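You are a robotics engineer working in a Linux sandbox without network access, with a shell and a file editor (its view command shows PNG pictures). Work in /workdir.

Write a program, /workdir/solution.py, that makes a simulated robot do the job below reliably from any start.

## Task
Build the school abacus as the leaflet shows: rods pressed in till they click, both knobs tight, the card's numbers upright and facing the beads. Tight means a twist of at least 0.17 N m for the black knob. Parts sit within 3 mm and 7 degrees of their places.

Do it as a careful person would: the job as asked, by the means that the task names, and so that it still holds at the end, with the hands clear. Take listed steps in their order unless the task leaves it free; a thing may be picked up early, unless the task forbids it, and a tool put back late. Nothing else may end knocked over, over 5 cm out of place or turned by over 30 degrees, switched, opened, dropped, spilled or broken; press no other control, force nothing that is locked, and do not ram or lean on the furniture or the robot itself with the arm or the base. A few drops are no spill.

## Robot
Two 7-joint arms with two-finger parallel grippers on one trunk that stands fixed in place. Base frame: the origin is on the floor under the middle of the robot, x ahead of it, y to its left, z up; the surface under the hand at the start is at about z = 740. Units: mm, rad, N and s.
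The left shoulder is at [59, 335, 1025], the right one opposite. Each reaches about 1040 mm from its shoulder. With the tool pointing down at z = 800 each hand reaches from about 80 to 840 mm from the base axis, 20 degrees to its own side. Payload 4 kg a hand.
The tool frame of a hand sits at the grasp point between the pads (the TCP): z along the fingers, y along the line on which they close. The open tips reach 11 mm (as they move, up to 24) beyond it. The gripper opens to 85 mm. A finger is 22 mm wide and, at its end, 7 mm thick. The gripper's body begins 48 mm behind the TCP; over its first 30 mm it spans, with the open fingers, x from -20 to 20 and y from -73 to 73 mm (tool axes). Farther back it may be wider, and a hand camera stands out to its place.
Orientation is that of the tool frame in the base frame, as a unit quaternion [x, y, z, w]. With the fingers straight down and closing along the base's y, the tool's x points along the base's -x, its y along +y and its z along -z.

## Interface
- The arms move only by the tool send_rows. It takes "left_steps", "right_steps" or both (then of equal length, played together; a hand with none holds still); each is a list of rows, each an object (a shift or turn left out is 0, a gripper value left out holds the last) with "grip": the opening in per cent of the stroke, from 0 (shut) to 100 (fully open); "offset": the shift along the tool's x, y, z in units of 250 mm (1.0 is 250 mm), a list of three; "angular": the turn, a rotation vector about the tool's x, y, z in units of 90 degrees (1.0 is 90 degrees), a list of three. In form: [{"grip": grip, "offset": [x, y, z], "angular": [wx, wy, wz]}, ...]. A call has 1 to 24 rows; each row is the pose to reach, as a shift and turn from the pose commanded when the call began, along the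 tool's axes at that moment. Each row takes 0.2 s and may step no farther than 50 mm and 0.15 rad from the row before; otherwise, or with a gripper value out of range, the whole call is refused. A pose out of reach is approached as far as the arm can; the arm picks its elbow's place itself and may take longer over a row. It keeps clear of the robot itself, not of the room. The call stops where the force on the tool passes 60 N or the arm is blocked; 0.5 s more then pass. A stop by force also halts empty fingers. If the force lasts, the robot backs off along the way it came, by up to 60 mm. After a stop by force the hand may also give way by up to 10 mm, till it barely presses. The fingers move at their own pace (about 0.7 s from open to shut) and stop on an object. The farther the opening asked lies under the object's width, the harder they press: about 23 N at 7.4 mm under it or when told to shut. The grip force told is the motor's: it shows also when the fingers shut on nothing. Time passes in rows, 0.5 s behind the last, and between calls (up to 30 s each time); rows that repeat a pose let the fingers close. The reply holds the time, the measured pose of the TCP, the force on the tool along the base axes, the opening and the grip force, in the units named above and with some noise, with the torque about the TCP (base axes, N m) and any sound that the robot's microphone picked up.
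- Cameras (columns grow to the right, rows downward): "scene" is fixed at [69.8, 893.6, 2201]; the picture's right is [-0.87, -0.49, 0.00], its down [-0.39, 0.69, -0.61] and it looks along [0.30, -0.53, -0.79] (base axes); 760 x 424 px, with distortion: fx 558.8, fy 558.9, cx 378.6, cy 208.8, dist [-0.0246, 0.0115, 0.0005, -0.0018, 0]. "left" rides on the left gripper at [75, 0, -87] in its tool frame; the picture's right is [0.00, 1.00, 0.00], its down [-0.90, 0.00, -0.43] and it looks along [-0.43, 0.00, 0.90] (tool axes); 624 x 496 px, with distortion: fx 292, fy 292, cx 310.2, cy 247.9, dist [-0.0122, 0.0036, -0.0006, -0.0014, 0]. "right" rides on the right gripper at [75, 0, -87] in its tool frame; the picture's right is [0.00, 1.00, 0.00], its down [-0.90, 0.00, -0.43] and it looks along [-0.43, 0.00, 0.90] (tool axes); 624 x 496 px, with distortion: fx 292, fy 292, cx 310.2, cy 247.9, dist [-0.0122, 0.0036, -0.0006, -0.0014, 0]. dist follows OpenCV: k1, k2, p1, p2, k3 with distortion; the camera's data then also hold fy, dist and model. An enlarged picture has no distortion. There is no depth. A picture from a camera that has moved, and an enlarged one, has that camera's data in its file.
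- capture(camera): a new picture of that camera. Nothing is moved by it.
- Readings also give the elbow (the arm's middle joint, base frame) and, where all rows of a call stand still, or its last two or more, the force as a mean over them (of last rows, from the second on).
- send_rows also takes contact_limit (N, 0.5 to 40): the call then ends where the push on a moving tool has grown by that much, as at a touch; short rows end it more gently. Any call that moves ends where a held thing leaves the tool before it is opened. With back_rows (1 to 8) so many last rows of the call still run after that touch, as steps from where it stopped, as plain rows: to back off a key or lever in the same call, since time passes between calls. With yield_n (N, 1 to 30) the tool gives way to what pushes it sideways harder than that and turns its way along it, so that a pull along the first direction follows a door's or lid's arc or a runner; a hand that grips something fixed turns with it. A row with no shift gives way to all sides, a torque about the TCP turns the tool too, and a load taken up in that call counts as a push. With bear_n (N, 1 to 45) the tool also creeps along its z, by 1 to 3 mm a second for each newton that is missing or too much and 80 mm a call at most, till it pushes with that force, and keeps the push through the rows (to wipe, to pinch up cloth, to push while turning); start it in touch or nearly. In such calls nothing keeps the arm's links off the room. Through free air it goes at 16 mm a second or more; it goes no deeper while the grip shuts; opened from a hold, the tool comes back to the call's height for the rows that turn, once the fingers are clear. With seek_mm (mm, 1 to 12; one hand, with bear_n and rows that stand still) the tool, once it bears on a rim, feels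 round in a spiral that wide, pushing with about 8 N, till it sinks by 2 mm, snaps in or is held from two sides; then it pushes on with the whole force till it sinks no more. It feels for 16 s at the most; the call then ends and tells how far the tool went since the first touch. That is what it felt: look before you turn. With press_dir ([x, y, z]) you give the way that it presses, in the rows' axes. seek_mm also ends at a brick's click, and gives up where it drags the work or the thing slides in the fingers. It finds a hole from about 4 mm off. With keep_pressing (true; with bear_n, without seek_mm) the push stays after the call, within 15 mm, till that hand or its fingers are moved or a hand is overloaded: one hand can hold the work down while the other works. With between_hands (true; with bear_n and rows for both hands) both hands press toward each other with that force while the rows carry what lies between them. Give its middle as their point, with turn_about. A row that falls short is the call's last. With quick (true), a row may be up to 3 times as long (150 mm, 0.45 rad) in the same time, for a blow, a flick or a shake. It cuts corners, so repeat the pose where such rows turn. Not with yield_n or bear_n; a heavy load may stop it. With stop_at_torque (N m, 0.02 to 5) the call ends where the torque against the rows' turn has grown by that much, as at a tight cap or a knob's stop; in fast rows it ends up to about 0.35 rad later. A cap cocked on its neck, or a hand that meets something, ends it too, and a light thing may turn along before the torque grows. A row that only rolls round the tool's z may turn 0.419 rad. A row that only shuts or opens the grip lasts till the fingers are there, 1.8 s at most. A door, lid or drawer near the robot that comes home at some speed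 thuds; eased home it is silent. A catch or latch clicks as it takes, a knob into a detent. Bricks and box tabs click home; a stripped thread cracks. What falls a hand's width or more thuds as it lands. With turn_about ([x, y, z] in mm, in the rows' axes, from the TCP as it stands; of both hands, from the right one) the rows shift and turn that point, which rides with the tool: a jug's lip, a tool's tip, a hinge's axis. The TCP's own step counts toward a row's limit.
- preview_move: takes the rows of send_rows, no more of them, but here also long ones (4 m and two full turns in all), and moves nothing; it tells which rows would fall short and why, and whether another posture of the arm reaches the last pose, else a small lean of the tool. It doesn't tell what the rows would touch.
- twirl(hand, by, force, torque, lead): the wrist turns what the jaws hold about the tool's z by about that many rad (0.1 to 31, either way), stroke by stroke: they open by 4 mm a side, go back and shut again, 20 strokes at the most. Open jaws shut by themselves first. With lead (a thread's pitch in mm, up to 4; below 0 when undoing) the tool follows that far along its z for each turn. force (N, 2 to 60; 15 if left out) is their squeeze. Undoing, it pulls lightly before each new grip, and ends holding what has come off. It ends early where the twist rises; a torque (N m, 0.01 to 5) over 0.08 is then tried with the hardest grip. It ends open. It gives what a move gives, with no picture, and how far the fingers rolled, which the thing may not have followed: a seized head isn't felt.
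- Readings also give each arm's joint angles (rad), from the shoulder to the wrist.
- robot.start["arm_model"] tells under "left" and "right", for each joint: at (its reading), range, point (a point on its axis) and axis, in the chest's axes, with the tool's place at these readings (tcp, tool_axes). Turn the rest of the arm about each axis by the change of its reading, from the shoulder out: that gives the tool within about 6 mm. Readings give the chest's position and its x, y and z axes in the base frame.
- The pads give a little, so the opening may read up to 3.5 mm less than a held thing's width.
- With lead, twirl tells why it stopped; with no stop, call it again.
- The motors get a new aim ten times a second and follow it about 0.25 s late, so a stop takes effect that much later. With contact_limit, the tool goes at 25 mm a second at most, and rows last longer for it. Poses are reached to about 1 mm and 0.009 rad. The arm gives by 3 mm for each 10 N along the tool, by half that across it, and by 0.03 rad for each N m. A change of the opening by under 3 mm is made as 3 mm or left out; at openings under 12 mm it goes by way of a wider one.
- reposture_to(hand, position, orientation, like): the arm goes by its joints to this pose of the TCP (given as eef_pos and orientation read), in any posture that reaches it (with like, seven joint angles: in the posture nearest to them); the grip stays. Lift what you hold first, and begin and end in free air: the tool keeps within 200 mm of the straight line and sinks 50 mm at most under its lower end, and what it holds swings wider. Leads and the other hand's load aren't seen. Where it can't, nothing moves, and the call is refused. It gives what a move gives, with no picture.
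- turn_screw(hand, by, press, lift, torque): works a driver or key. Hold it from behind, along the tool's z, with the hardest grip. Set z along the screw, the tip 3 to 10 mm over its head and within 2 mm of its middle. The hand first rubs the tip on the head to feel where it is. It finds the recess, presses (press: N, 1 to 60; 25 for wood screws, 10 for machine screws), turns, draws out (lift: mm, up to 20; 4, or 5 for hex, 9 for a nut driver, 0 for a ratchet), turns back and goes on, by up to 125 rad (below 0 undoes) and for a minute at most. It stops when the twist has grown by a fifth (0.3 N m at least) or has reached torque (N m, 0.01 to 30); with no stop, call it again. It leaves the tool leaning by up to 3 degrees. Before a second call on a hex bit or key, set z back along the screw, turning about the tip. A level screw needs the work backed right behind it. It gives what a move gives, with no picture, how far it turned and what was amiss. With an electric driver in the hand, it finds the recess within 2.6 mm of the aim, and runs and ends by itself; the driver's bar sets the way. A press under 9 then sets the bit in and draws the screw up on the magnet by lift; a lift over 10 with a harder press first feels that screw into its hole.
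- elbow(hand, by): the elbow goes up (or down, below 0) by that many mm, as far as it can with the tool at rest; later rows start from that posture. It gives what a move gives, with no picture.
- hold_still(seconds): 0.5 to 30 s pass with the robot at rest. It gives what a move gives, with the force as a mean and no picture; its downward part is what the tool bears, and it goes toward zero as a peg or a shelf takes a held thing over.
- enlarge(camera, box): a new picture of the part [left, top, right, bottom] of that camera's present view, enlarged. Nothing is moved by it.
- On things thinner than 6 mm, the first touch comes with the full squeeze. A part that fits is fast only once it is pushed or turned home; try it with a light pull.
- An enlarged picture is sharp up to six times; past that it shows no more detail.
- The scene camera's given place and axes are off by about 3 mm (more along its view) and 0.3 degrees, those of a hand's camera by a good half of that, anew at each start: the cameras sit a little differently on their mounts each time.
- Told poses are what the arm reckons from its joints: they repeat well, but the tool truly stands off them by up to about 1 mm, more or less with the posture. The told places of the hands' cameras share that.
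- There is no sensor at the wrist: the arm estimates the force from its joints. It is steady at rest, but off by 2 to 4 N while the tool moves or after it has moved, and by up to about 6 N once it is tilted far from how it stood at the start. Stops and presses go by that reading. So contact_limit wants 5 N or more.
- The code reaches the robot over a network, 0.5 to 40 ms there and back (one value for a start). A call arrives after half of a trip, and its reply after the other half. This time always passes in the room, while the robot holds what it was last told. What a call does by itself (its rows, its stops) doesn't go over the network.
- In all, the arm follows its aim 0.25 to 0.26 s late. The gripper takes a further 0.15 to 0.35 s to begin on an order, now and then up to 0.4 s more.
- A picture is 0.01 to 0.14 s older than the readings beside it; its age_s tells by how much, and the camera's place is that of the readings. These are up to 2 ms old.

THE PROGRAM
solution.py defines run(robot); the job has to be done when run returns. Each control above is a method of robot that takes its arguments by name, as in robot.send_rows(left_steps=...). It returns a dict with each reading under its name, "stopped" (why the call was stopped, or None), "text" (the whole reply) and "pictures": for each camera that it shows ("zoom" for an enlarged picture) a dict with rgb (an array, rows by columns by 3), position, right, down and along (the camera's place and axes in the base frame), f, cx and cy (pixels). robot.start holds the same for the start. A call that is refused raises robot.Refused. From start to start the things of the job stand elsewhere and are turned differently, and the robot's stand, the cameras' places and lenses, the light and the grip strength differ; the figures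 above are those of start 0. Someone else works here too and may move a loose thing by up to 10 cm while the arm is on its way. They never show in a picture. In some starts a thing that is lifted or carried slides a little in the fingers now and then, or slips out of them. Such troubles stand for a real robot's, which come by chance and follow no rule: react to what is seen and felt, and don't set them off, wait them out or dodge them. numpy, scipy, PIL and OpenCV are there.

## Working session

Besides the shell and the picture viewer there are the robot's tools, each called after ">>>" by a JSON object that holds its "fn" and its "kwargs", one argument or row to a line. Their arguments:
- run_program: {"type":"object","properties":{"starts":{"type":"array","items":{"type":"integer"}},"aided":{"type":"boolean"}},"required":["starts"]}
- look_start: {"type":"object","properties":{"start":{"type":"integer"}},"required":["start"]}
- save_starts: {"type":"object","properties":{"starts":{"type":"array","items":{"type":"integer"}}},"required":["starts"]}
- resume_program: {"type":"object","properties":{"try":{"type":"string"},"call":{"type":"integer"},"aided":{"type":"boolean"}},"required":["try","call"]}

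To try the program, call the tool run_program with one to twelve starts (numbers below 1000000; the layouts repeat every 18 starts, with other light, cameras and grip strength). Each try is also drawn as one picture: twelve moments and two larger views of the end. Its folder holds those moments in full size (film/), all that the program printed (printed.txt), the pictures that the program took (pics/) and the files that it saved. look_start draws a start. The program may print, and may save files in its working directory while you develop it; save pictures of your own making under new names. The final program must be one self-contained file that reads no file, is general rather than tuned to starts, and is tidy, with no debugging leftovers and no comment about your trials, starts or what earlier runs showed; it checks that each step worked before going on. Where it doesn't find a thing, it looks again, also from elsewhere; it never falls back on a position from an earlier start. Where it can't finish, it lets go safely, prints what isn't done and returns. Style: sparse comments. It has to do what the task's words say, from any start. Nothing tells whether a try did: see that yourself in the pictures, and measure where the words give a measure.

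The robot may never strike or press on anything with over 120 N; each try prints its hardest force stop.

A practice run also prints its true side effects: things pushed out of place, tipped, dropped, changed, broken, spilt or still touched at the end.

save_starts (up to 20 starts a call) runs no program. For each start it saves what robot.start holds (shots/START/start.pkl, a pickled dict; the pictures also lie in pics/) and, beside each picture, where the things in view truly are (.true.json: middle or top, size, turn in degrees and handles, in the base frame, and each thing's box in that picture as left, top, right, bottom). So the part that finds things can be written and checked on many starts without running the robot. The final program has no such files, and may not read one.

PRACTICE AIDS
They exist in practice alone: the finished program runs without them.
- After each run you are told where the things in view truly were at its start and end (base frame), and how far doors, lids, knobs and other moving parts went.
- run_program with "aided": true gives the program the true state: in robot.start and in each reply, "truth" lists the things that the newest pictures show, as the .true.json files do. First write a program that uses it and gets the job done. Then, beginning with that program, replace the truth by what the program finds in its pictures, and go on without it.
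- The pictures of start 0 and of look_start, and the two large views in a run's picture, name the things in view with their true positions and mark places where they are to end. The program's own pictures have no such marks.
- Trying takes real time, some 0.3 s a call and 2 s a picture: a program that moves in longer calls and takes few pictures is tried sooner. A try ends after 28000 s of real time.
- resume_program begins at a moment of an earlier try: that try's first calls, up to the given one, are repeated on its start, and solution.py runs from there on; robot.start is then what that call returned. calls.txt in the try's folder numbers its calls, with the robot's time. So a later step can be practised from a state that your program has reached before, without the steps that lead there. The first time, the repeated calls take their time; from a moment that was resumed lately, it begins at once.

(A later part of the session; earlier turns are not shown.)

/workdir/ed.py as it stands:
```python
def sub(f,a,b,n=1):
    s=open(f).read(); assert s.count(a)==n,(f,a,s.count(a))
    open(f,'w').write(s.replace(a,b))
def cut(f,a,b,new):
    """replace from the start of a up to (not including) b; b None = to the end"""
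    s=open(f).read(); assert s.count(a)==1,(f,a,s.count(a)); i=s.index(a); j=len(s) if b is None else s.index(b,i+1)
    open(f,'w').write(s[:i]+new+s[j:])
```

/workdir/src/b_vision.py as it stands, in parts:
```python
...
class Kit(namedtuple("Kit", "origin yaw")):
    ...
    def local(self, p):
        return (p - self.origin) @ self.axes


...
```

```bash
cd /workdir && wc -l src/*.py && cat src/f_job.py
```

```text
  238 src/a_motion.py
  186 src/b_vision.py
  106 src/b_vision2.py
  127 src/b_vision3.py
   68 src/b_vision4.py
   65 src/c_room.py
  291 src/d_bench.py
  202 src/e_plan.py
  474 src/f_job.py
 1757 total


# load: points on the part, in the tool's frame; home: where it came from, and socket: how deep it stood in there.
Held = namedtuple("Held", "grasp load home socket")


def spiral(pitch, reach, stretch=1.0):
    """Offsets on a honeycomb, the nearest first; stretch favours the first axis."""
    points = pitch * np.array([(a + b / 2, b * 0.866) for a in range(-9, 10) for b in range(-9, 10)])
    far = np.linalg.norm(points / (stretch, 1), axis=1)
    return points[np.argsort(far, kind="stable")][:np.count_nonzero(far <= reach)]


def grips(arm, width):
    return max(0.7, width - 4.5) < arm.gap < width + 1.5


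class Hands(Planner):
    """Taking, carrying and setting in."""

    def __init__(self, robot):
        super().__init__(robot)
        self.held = None

    def attempt(self, what, step, *args):
        for _ in range(8):
            try:
                return step(*args)
            except (Trouble, self.robot.Refused) as trouble:
                print(f"{what}: {trouble}")
                self.put_back()
                self.oriented.clear()
                self.surveyed = False
        raise Trouble(f"{what} did not come off")

    def ready(self, plan):
        """Have the arm that is to do the work find the base."""
        arm = plan.grasp.arm
        self.use(arm)
        if arm not in self.oriented:
            self.orient(arm)
        return arm

    def take(self, grasp, outline, lift, socket=0.0):
        """Grip a part from the pose over it and lift it; outline: points on the part."""
        arm = grasp.arm
        if not arm.move(grasp.pose, pace=6, contact_limit=6) and arm.lower(grasp.pose.p[2]) > grasp.pose.p[2] + 2.5:
            arm.shunned.append(grasp.pose)
            arm.rise(lift)
            raise Missed("something is in the fingers' way")
        arm.grip(0)
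        if not grips(arm, grasp.width):
            arm.shunned += [grasp.pose] * (arm.gap > 0.7)
            arm.grip(grasp.gap)
            arm.rise(lift)
            raise Missed("the grip missed")
        self.held = Held(grasp, (outline - arm.aim.p) @ arm.aim_axes, arm.aim, socket)
        self.left.heard = self.right.heard = ""
        arm.rise(lift, pace=10)
        self.check_grip()

    def check_grip(self):
        grasp = self.held.grasp
        if grasp.arm.gap < 0.7:
            raise Dropped("the part has slipped out of the fingers")
        if not grips(grasp.arm, grasp.width):
            self.held = self.held._replace(grasp=grasp._replace(width=grasp.arm.gap + 1))
            raise Trouble("the part has turned in the fingers")

    def carry(self, goal, slide=0.0):
        """To slide over the goal: a long part gets that much room under it, as far as the arm reaches.

        Any other part is carried low, for it would roll far if it fell from high up.
        """
        arm, load, low = self.held.grasp.arm, self.held.load, not slide
        while slide and math.inf in [arm.strain(shifted(pose, (slide + 5) * UP)) for pose in (arm.aim, goal)]:
            slide = max(0, slide - 10)
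        load = np.concatenate([load, load - slide * arm.aim_axes[2]])
        try:
            self.travel(arm, shifted(goal, slide * UP), load=load, pace=35.0, low=low)
        finally:
            arm.shunned += [self.held.grasp.pose] * arm.fell_short
            self.check_grip()

    def feel_in(self, rim, depth, offsets):
        """Lower the held part into its seat; where it lands on the rim, lift it and try next to that place."""
        arm = self.held.grasp.arm
        start, axes, enough = arm.aim, tool_axes(arm.aim.yaw, 0.0)[:, :2], max(depth - 3, depth / 2)

        def sinks_in(offset):
            arm.move(start._replace(p=start.p + axes @ offset + (arm.aim.p[2] - start.p[2]) * UP))
            level = arm.lower(rim - depth - 3)
            self.check_grip()
            return level < rim - enough or "snap" in arm.heard

        if sinks_in(offsets[0]):
            return
        # The part may have slid in the fingers, so the rim's height is felt for beside the seat.
        first = arm.p[2]
        arm.rise(depth + 3)
        if sinks_in((0, 6)):
            return
        rim = arm.p[2]
        for offset in offsets[0 if first < rim - enough else 1:]:
            arm.rise(3 + max(0, rim - arm.p[2]))
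            if sinks_in(offset):
                return
        raise Trouble("the part does not go in")

    def push_home(self):
        """Press the held rod on till it clicks; the fingers keep it from leaning in its hole."""
        arm = self.held.grasp.arm
        start, room = arm.aim, self.relief().room(arm.aim, hand_points(6), 2) - 1
        for depth, force in ((10, 12), (22, 25)):
            if "snap" not in arm.heard:
                arm.move(shifted(start, -np.clip(room, 0, depth) * UP), pace=1.5, contact_limit=force)

    def set_in(self, plan, offsets, slide, press=False):
        """Carry the held part to its seat and leave it there; False if it fell from the fingers before that."""
        try:
            self.carry(shifted(plan.above, 12 * UP), slide)
            self.feel_in(plan.above.p[2], plan.sink, offsets)
        except Dropped as trouble:
            print(trouble)
            self.release(plan.grasp.gap)
            self.surveyed = False
            return False
        if press:
            self.push_home()
        self.release(plan.grasp.width + 11)
        return True

    def release(self, gap):
        arm, self.held = self.held.grasp.arm, None
        arm.grip(gap)

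    def put_back(self):
        """Return what the hand still holds to where it came from, or else set it down where the hand is."""
        if self.held is None:
            return
        grasp, _, home, socket = self.held
        try:
            self.check_grip()
            self.carry(shifted(home, (socket + 15) * UP), SLIDE if socket else 0.0)
            if socket:
                self.feel_in(home.p[2] + socket, socket, spiral(1.5, 5.0))
            else:
                grasp.arm.lower(home.p[2])
        except (Trouble, self.robot.Refused):
            if grasp.arm.gap > 0.7:
                grasp.arm.lower(home.p[2] - socket, pace=4)
        self.release(grasp.gap)
        grasp.arm.rise(30)

    def feel_height(self, p):
        """How far over the point p the shut fingers come down on something."""
        self.ready(self.plan_touch(p))
        _, grasp, touch, _ = self.plan_touch(p)
        arm = grasp.arm
        self.travel(arm, shifted(touch, 22 * UP), gap=0)
        arm.lower(touch.p[2] + 7)
        height = arm.lower(touch.p[2] - 6, pace=1.2) - touch.p[2]
        arm.rise(20)
        return height

    def pick(self, thing, grasp):
        """Take a bead or knob, if it still lies where it was seen."""
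        arm = grasp.arm
        self.travel(arm, shifted(grasp.pose, 35 * UP), gap=grasp.gap)
        seen, score = track(arm.look(thing.p + 26 * circle(8)), thing)
        if score < 0.15 or np.linalg.norm(seen - thing.p) > 4:
            raise Trouble("the part is no longer where it was")
        self.take(grasp, thing.p + box_points(*[(-14, 14)] * 3, 7), 25)
        self.forget(thing)

    def fetch(self, kind, direct):
        """Take up a bead or knob so that it can go straight to its place; the plan for that."""
        def outlook(thing):
            floor = min(self.relief(thing.p, thing).height(thing.p), self.kit.origin[2] + TRAY_W)
            plan = direct(Thing(kind, vec(*thing.p[:2], floor + extent(kind, 1.0)), UP))
            return (plan.cost, plan.grasp.arm, thing) if plan else (50, self.nearer(thing.p), thing)

        thing = None
        for _ in range(10):
            _, arm, thing = min(map(outlook, [thing] if thing else self.known(kind)), key=lambda option: option[0])
            thing = self.inspect(arm, thing)
            if thing is None:
                continue
            neighbours = [other for other in self.loose[:-1] if np.linalg.norm(other.p - thing.p) < 65]
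            plan = direct(thing) if thing.axis[2] > LEVEL else None
            if plan is None:
                neighbours = [other if other.axis is not None else self.inspect(arm, other) for other in neighbours]
                plan = direct(thing) if thing.axis[2] > LEVEL else None
            if plan is not None:
                self.ready(plan)
                plan = direct(thing) or plan
                self.pick(thing, plan.grasp)
                return plan
            thing = self.relay(thing, direct) or self.clear_away(neighbours)
        raise Trouble("no such part could be taken")

    def clear_away(self, things):
        if not any(thing and self.relay(thing, lambda after: True) for thing in things):
            raise Trouble("there is no room to take the part")

    def relay(self, thing, onward):
        """Lay a thing down at a better place; None if there is no way to."""
        plan = self.plan_relay(thing, onward)
        if plan is None:
            return None
        self.pick(thing, plan.grasp)
        self.loose.append(Thing(thing.kind, self.lay_down(plan, 42), None))
        return self.loose[-1]

    def lay_down(self, plan, gap):
        """Leave the held part on the tray; where it was let go."""
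        arm = plan.grasp.arm
        self.carry(plan.above)
        arm.lower(plan.above.p[2] - plan.sink, pace=4)
        self.check_grip()
        place = arm.p + arm.axes @ plan.grasp.hold
        self.release(gap)
        arm.rise(25, pace=10)
        return place


class Job(Hands):
    """The steps of the leaflet."""

    def __init__(self, robot):
        super().__init__(robot)
        self.holder = None
        self.clicked = set()
        self.last_plan = None

    def set_up(self):
        self.look_for_kit()
        for arm in (self.right, self.left):
            self.calibrate(arm)
        self.survey_table()

    def stand_rod(self, colour):
        astray = len(self.rods) + len(self.spare_rods) < len(COLUMNS)
        rod = self.find_rod() if astray else None
        plan = self.take_spare_rod(colour) if rod is None else self.take_lying_rod(rod, colour)
        if self.set_in(plan, spiral(1.1, 2.3, 1.5), SLIDE, press=True):
            plan.grasp.arm.rise(65)
        elif self.feel_height(self.kit.at(0, COLUMNS[colour], ROD_W)) < -4:
            raise Trouble("the rod is not in its hole")
        if any("snap" in arm.heard for arm in self.arms):
            self.clicked.add(colour)
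        self.rods.add(colour)
        self.spare_rods = HOLDER_HOLES[:4 - len(self.rods)]
        self.oriented.clear()

    def take_spare_rod(self, colour):
        def plan_of():
            holder = self.holder or Kit(self.kit.at(HOLDER), self.kit.yaw)
            return self.plan_carry(Kit(holder.at(0.7, hole, 32), holder.yaw),
                                   Kit(self.kit.at(0, COLUMNS[colour], 58), self.kit.yaw), 13, 0, 26, 6, via)

        # The way leads behind the post, not over the narrow gap in front of the base.
        via = self.kit.at(45, -150, 70)
        self.spare_rods = HOLDER_HOLES[:4 - len(self.rods)]
        hole = self.spare_rods[-1]
        arm = self.ready(plan_of())
        if self.holder is None:
            spots = self.kit.at(box_points((-22, 22), (-92, 92), (1, 2), 200) + HOLDER)
            self.holder = self.search(arm, spots, lambda view: find_holder(view, self.kit), "the rods' holder",
                                      near=220, tilt=2 * DEG)
        plan = plan_of()
        self.travel(plan.grasp.arm, shifted(plan.grasp.pose, 65 * UP), gap=plan.grasp.gap)
        try:
            self.take(plan.grasp, self.holder.at(box_points((-4, 4), (hole - 4, hole + 4), (-26, 66), 8)), 34, 26)
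        except Missed:
            self.spare_rods = self.spare_rods[:-1]
            raise
        if plan.grasp.arm.effort(plan.above._replace(p=via), SLIDE + 30) < 3:
            self.carry(plan.above._replace(p=via), SLIDE)
        return plan

    def take_lying_rod(self, rod, colour):
        """Take up a rod that has fallen, after laying it at a better place if need be."""
        for _ in range(3):
            direct = self.plan_rod(rod, colour)
            if direct is not None:
                self.ready(direct)
            plan = (self.plan_rod(rod, colour) or direct) if direct else self.plan_rod_relay(rod, colour)
            if plan is None:
                break
            arm = plan.grasp.arm
            self.travel(arm, shifted(plan.grasp.pose, 30 * UP), gap=plan.grasp.gap)
            self.take(plan.grasp, rod.p + np.outer(np.linspace(-50, 50, 21), rod.axis) - 3 * UP, 25)
            if direct is not None:
                return plan
            rod = self.inspect_rod(Thing("rod", self.lay_down(plan, 26), heading(plan.above.yaw)))
            if rod is None:
                break
        raise Trouble("the fallen rod cannot be taken up")

    def press_rod(self, colour):
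        """With a fingertip, unless it has clicked in the grip."""
        if colour in self.clicked:
            return
        self.ready(self.plan_touch(self.kit.at(0, COLUMNS[colour], ROD_W)))
        _, grasp, touch, _ = self.plan_touch(self.kit.at(0, COLUMNS[colour], ROD_W))
        arm, above = grasp.arm, shifted(touch, 7 * UP)
        self.travel(arm, above, gap=0)
        arm.heard = ""
        for force in (20, 40):
            # The arm gives like a spring.
            arm.move(shifted(touch, -(4 + 0.75 * force) * UP), pace=2.5, contact_limit=force)
            arm.move(above)
            if "snap" in arm.heard:
                self.clicked.add(colour)
                return
        raise Trouble("the rod has not clicked")

    def count(self, colour, arm):
        spots = np.concatenate([self.kit.at(0, COLUMNS[colour], 14 * k) + 22 * circle(8) for k in (1, BEADS[colour])])
        # Seen from the back, the label behind the stack would pass for one more bead.
        sides = [heading(self.kit.yaw + turn * DEG) for turn in (180, 150, 210, 125, 235)]
        view = self.look_at(arm, spots, near=160, tilt=36 * DEG, sides=sides)
        self.stacks[colour] = count_beads(view, self.kit, colour)

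    def thread_bead(self, colour, count):
        if not self.surveyed:
            self.count(colour, self.nearer(self.kit.at(0, COLUMNS[colour], 0)))
        if self.stacks[colour] >= count:
            return
        plan = self.fetch(colour, self.plan_bead)
        arm = plan.grasp.arm
        self.carry(shifted(plan.above, 13 * UP))
        self.feel_in(plan.above.p[2], 14, spiral(2.0, 3.0, 1.5))
        arm.lower(plan.above.p[2] - plan.sink, pace=4)
        self.release(36)
        self.stacks[colour] += 1
        arm.move(shifted(plan.above, 10 * UP), pace=25)
        self.count(colour, arm)
        if self.stacks[colour] < count:
            raise Trouble("the bead is not on its rod")

    def fit_rail(self):
        if not self.rail_on:
            self.set_rail_on()
        height = self.feel_height(self.kit.at(0, 0, RAIL_W))
        self.rail_on = height > -4
        if not -4 < height < 2.5:
            raise Trouble("the rail does not lie on its posts")

    def set_rail_on(self):
        def plan_of():
            return self.plan_carry(Kit(rail.at(0, 0, -5), rail.yaw),
                                   Kit(self.kit.at(0, 0, STUD_W + 5), self.kit.yaw), 20, 14, 40, 22)

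        rail = Kit(self.kit.at(RAIL_REST), self.kit.yaw)
        self.oriented.clear()
        arm = self.ready(plan_of())
        spots = rail.at(box_points((-16, 16), (-134, 134), (1, 2), 300))
        rail = self.search(arm, spots, lambda view: find_rail(view, rail), "the rail", near=200, tilt=8 * DEG)
        plan = plan_of()
        self.travel(plan.grasp.arm, shifted(plan.grasp.pose, 30 * UP), gap=plan.grasp.gap)
        self.take(plan.grasp, rail.at(box_points((-11, 11), (-132, 132), (-10, 0), 8)), 20)
        self.set_in(plan, spiral(1.5, 3.0, 1.3), 15)
        self.rail_on = True
        plan.grasp.arm.rise(30)

    def screw_knob(self, v):
        if v not in self.knobs:
            self.oriented.clear()
            plan = self.fetch("knob", lambda thing: self.plan_knob(thing, v))
            self.carry(shifted(plan.above, 12 * UP))
            # The stud enters so little that the rim's height always has to be felt.
            self.feel_in(plan.above.p[2] - 4, plan.sink, spiral(1.2, 2.6, 1.3))
            self.last_plan, self.held = plan._replace(above=plan.grasp.arm.aim), None
            self.knobs.add(v)
        self.tighten(self.last_plan)
        height = self.feel_height(self.kit.at(0, v, KNOB_W))
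        if height < -4:
            self.knobs.remove(v)
        if not -4 < height < 2.5:
            raise Trouble("the knob is not down on the rail")

    def tighten(self, plan):
        arm, pose = plan.grasp.arm, plan.above
        if np.linalg.norm(arm.aim.p - pose.p) > 1:
            self.travel(arm, shifted(pose, 30 * UP), gap=40)
            arm.move(pose, pace=4, contact_limit=6)
            arm.twirl(-6)
        for _ in range(7):
            tight = arm.twirl(31, force=15, torque=0.27)
            if tight or arm.gap < 20:
                break
            arm.move(Pose(vec(*pose.p[:2], max(arm.aim.p[2], pose.p[2] - 7)), arm.aim.yaw, 0.0))
        there = arm.gap > 20
        arm.rise(30, gap=45)
        if there and not tight:
            raise Trouble("the knob does not come tight")

    def look_at_card(self, arm, foot):
        """The middle of the card's row of numbers; foot is about the middle of its lower edge."""
        near = Kit(foot + FIELDS_W * UP, self.kit.yaw)
        spots = near.at(box_points((-18, -16), (-100, 100), (-18, 18), 300))
        return self.search(arm, spots, lambda view: find_card(view, near), "the card", near=170, tilt=25 * DEG,
                           sides=[-heading(near.yaw)]).origin

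    def plan_card(self, fields):
        source = Kit(vec(*fields[:2], self.kit.origin[2] + TRAY_W + 107), self.kit.yaw)
        return self.plan_carry(source, Kit(self.kit.at(SLOT_U, 0, 107), self.kit.yaw), -SLOT_W, 0, 26, 3)

    def insert_card(self):
        if self.card != "fitted":
            self.set_card_in()
        arm, pose = self.last_plan.grasp.arm, shifted(self.last_plan.above, 10 * UP)
        for _ in range(8):
            self.steady_card(arm, pose)
            try:
                u, v, w = self.kit.local(self.look_at_card(arm, self.kit.at(SLOT_U, 0, SLOT_W)))
            except Trouble:
                self.card = "at rest"
                raise
            if abs(v) > 3 or abs(w - FIELDS_W - SLOT_W) > 3:
                raise Trouble("the card is not down in its slot")
            if abs(u + 1.5 - SLOT_U) < 4:
                break
            pose = shifted(pose, math.copysign(0.5, SLOT_U - u) * heading(self.kit.yaw))

    def set_card_in(self):
        self.oriented.clear()
        arm = self.ready(self.plan_card(self.kit.at(CARD_REST)))
        u, v, _ = self.kit.local(self.look_at_card(arm, self.kit.at(CARD_REST)))
        # The card leans in its stand, and comes upright in the grip.
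        middle = self.kit.at((u + 1.5 + CARD_REST[0]) / 2, v, TRAY_W)
        self.last_plan = plan = self.plan_card(middle)
        self.travel(plan.grasp.arm, shifted(plan.grasp.pose, 60 * UP), gap=plan.grasp.gap)
        self.take(plan.grasp, Kit(middle, self.kit.yaw).at(box_points((-3, 3), (-95, 95), (0, 125), 8)), 24, 16)
        self.card = "in hand"
        try:
            self.set_in(plan, spiral(1.2, 3.0), SLIDE)
            self.card = "fitted"
        finally:
            self.card = "at rest" if self.card == "in hand" else self.card

    def steady_card(self, arm, pose):
        """The card has play in its slot: bring it upright between the fingers without gripping it."""
        if np.linalg.norm((arm.p - pose.p)[:2]) > 5:
            self.travel(arm, shifted(pose, 35 * UP), gap=38)
        arm.move(pose, pace=8)
        arm.grip(5.5)
        arm.rise(0, dwell=6)
        arm.rise(30, pace=4)


def run(robot):
    job = Job(robot)
    steps = [("finding the kit", job.set_up)]
    steps += [(f"standing the {colour} column's rod", job.stand_rod, colour) for colour in COLUMNS]
    steps += [(f"pressing in the {colour} column's rod", job.press_rod, colour) for colour in reversed(COLUMNS)]
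    steps += [(f"threading {colour} bead {k + 1}", job.thread_bead, colour, k + 1)
              for colour, count in BEADS.items() for k in range(count)]
    steps += [("fitting the top rail", job.fit_rail)]
    steps += [(f"tightening the {side} knob", job.screw_knob, v) for side, v in zip(("right", "left"), POSTS)]
    steps += [("standing the card in its slot", job.insert_card)]
    try:
        while steps:
            job.attempt(*steps[0])
            steps.pop(0)
    except (Trouble, robot.Refused):
        print("Not done: " + "; ".join(step[0] for step in steps))
    for arm in job.arms if job.kit else ():
        try:
            job.park(arm)
        except (Trouble, robot.Refused):
            print(f"The {arm.side} hand is not back at rest")
```

```bash
cd /workdir && cat t_spot.py && grep -n "def spot_things" -A75 src/b_vision.py
```

```text
from fake import *
from tl import tlog
import re
G2=dict(G); exec(open('old/v25/b_vision.py').read(),G2); old=G2['spot_things']
for d in sorted(glob.glob('runs/029_*')+glob.glob('runs/024_*'))[int(sys.argv[1])::2]:
    s=int(re.search(r'start(\d+)',d).group(1)); i=s%18; L=tlog(d[5:]); job=Job(Fake(i))
    T={}
    for c in ('scene','left','right'):
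        for t in json.load(open(f'shots/{i}/pics/000_{c}.true.json'))['things']:
            if 'bead' in t['name']: T[tuple(t['centre'])]=t['name'].split()[0]
    out=[]
    for fn in (old,spot_things):
        loose=[]
        for n,e in L.items():
            if n<15 or n>30 or e['view'].f>300: continue
            job.kit=e['kit']; R=job.relief(job.kit.at(FAR,0,0))
            for t in fn(e['view'],job.kit):
                if t.kind!='knob' and not any(alike(t,o,22) for o in loose) and job.is_loose(t,e['view'].eye,R): loose.append(t)
        false=[t for t in loose if not any(k==t.kind and np.linalg.norm((t.p-p)[:2])<20 for p,k in T.items())]
        miss=[(k,p) for p,k in T.items() if not any(k==t.kind and np.linalg.norm((t.p-p)[:2])<20 for t in loose)]
        out.append('false %s miss %s'%([(t.kind,*job.kit.local(t.p)[:2].round().astype(int).tolist()) for t in false],[(k,*job.kit.local(np.array(p))[:2].round().astype(int).tolist()) for k,p in miss]))
    print(s,' || '.join(out),flush=True)
166:def spot_things(view, kit):
167-    """Kind and rough middle of each bead and knob in a wide picture."""
168-    grid, shown = top_view(view, kit, 2)
169-    bright = np.where(shown, view.sample(view.rgb.max(axis=2), grid), 0).astype(np.float32)
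170-    near, far = (cv2.morphologyEx(bright, cv2.MORPH_CLOSE, disc(radius)) for radius in (3, 11))
171-    masks = {colour: view.sample(view.hue(colour), grid) > 0 for colour in COLUMNS}
172-    masks["knob"] = (near < 0.58 * far) & (near < 0.5) & (view.sample(np.ptp(view.rgb, axis=2), grid) < 0.06)
173-    whole = cv2.erode(shown.astype(np.uint8), disc(6))
174-    found = []
175-    for kind, mask in masks.items():
176-        mask = cv2.morphologyEx((mask & shown).astype(np.uint8), cv2.MORPH_CLOSE, disc(3))
177-        depth = 2 * cv2.distanceTransform(mask, cv2.DIST_L2, 5)
178-        smooth = cv2.GaussianBlur(depth, (0, 0), 1.5)
179-        # A bead on its edge shows as a narrow strip.
180-        while smooth.max() > (5 if kind == "knob" else 3):
181-            cell = np.unravel_index(smooth.argmax(), smooth.shape)
182-            least = 5 if kit.local(grid[cell])[0] < 240 else 7.5
183-            if least < depth[cell] < 21 and whole[cell]:
184-                found.append(Thing(kind, grid[cell], None))
185-            cv2.circle(smooth, (int(cell[1]), int(cell[0])), 10, 0, -1)
186-    return found
```

```bash
cd /workdir && python - <<'E'
from ed import *
sub('src/b_vision.py','''            least = 5 if kit.local(grid[cell])[0] < 240 else 7.5
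            if least < depth[cell] < 21 and whole[cell]:
''','''            u = kit.local(grid[cell])[0]
            if (5 if u < 240 else 7.5) < depth[cell] < 21 and whole[cell] and (u < 205 or smooth[cell] > 5):
''')
E
(python t_spot.py 0 > tmp/s0.txt 2>&1 &) ; python t_spot.py 1 > tmp/s1.txt 2>&1; sleep 20; cat tmp/s0.txt tmp/s1.txt
```

```text
100 false [] miss [] || false [] miss []
103 false [] miss [] || false [] miss []
105 false [] miss [] || false [] miss []
73 false [] miss [] || false [] miss []
94 false [] miss [] || false [] miss []
96 false [] miss [] || false [] miss []
108 false [] miss [] || false [] miss []
110 false [] miss [] || false [] miss []
112 false [] miss [] || false [] miss []
116 false [] miss [] || false [] miss []
119 false [] miss [('yellow', -145, 287)] || false [] miss []
122 false [] miss [('yellow', -149, 2)] || false [] miss []
101 false [] miss [('yellow', -143, 287)] || false [] miss []
104 false [] miss [] || false [] miss []
107 false [] miss [] || false [] miss []
90 false [] miss [] || false [] miss []
95 false [] miss [] || false [] miss []
97 false [] miss [] || false [] miss []
109 false [] miss [] || false [] miss []
111 false [] miss [] || false [] miss []
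113 false [] miss [] || false [] miss []
117 false [] miss [] || false [] miss []
120 false [] miss [] || false [] miss []
124 false [] miss [] || false [] miss []
```

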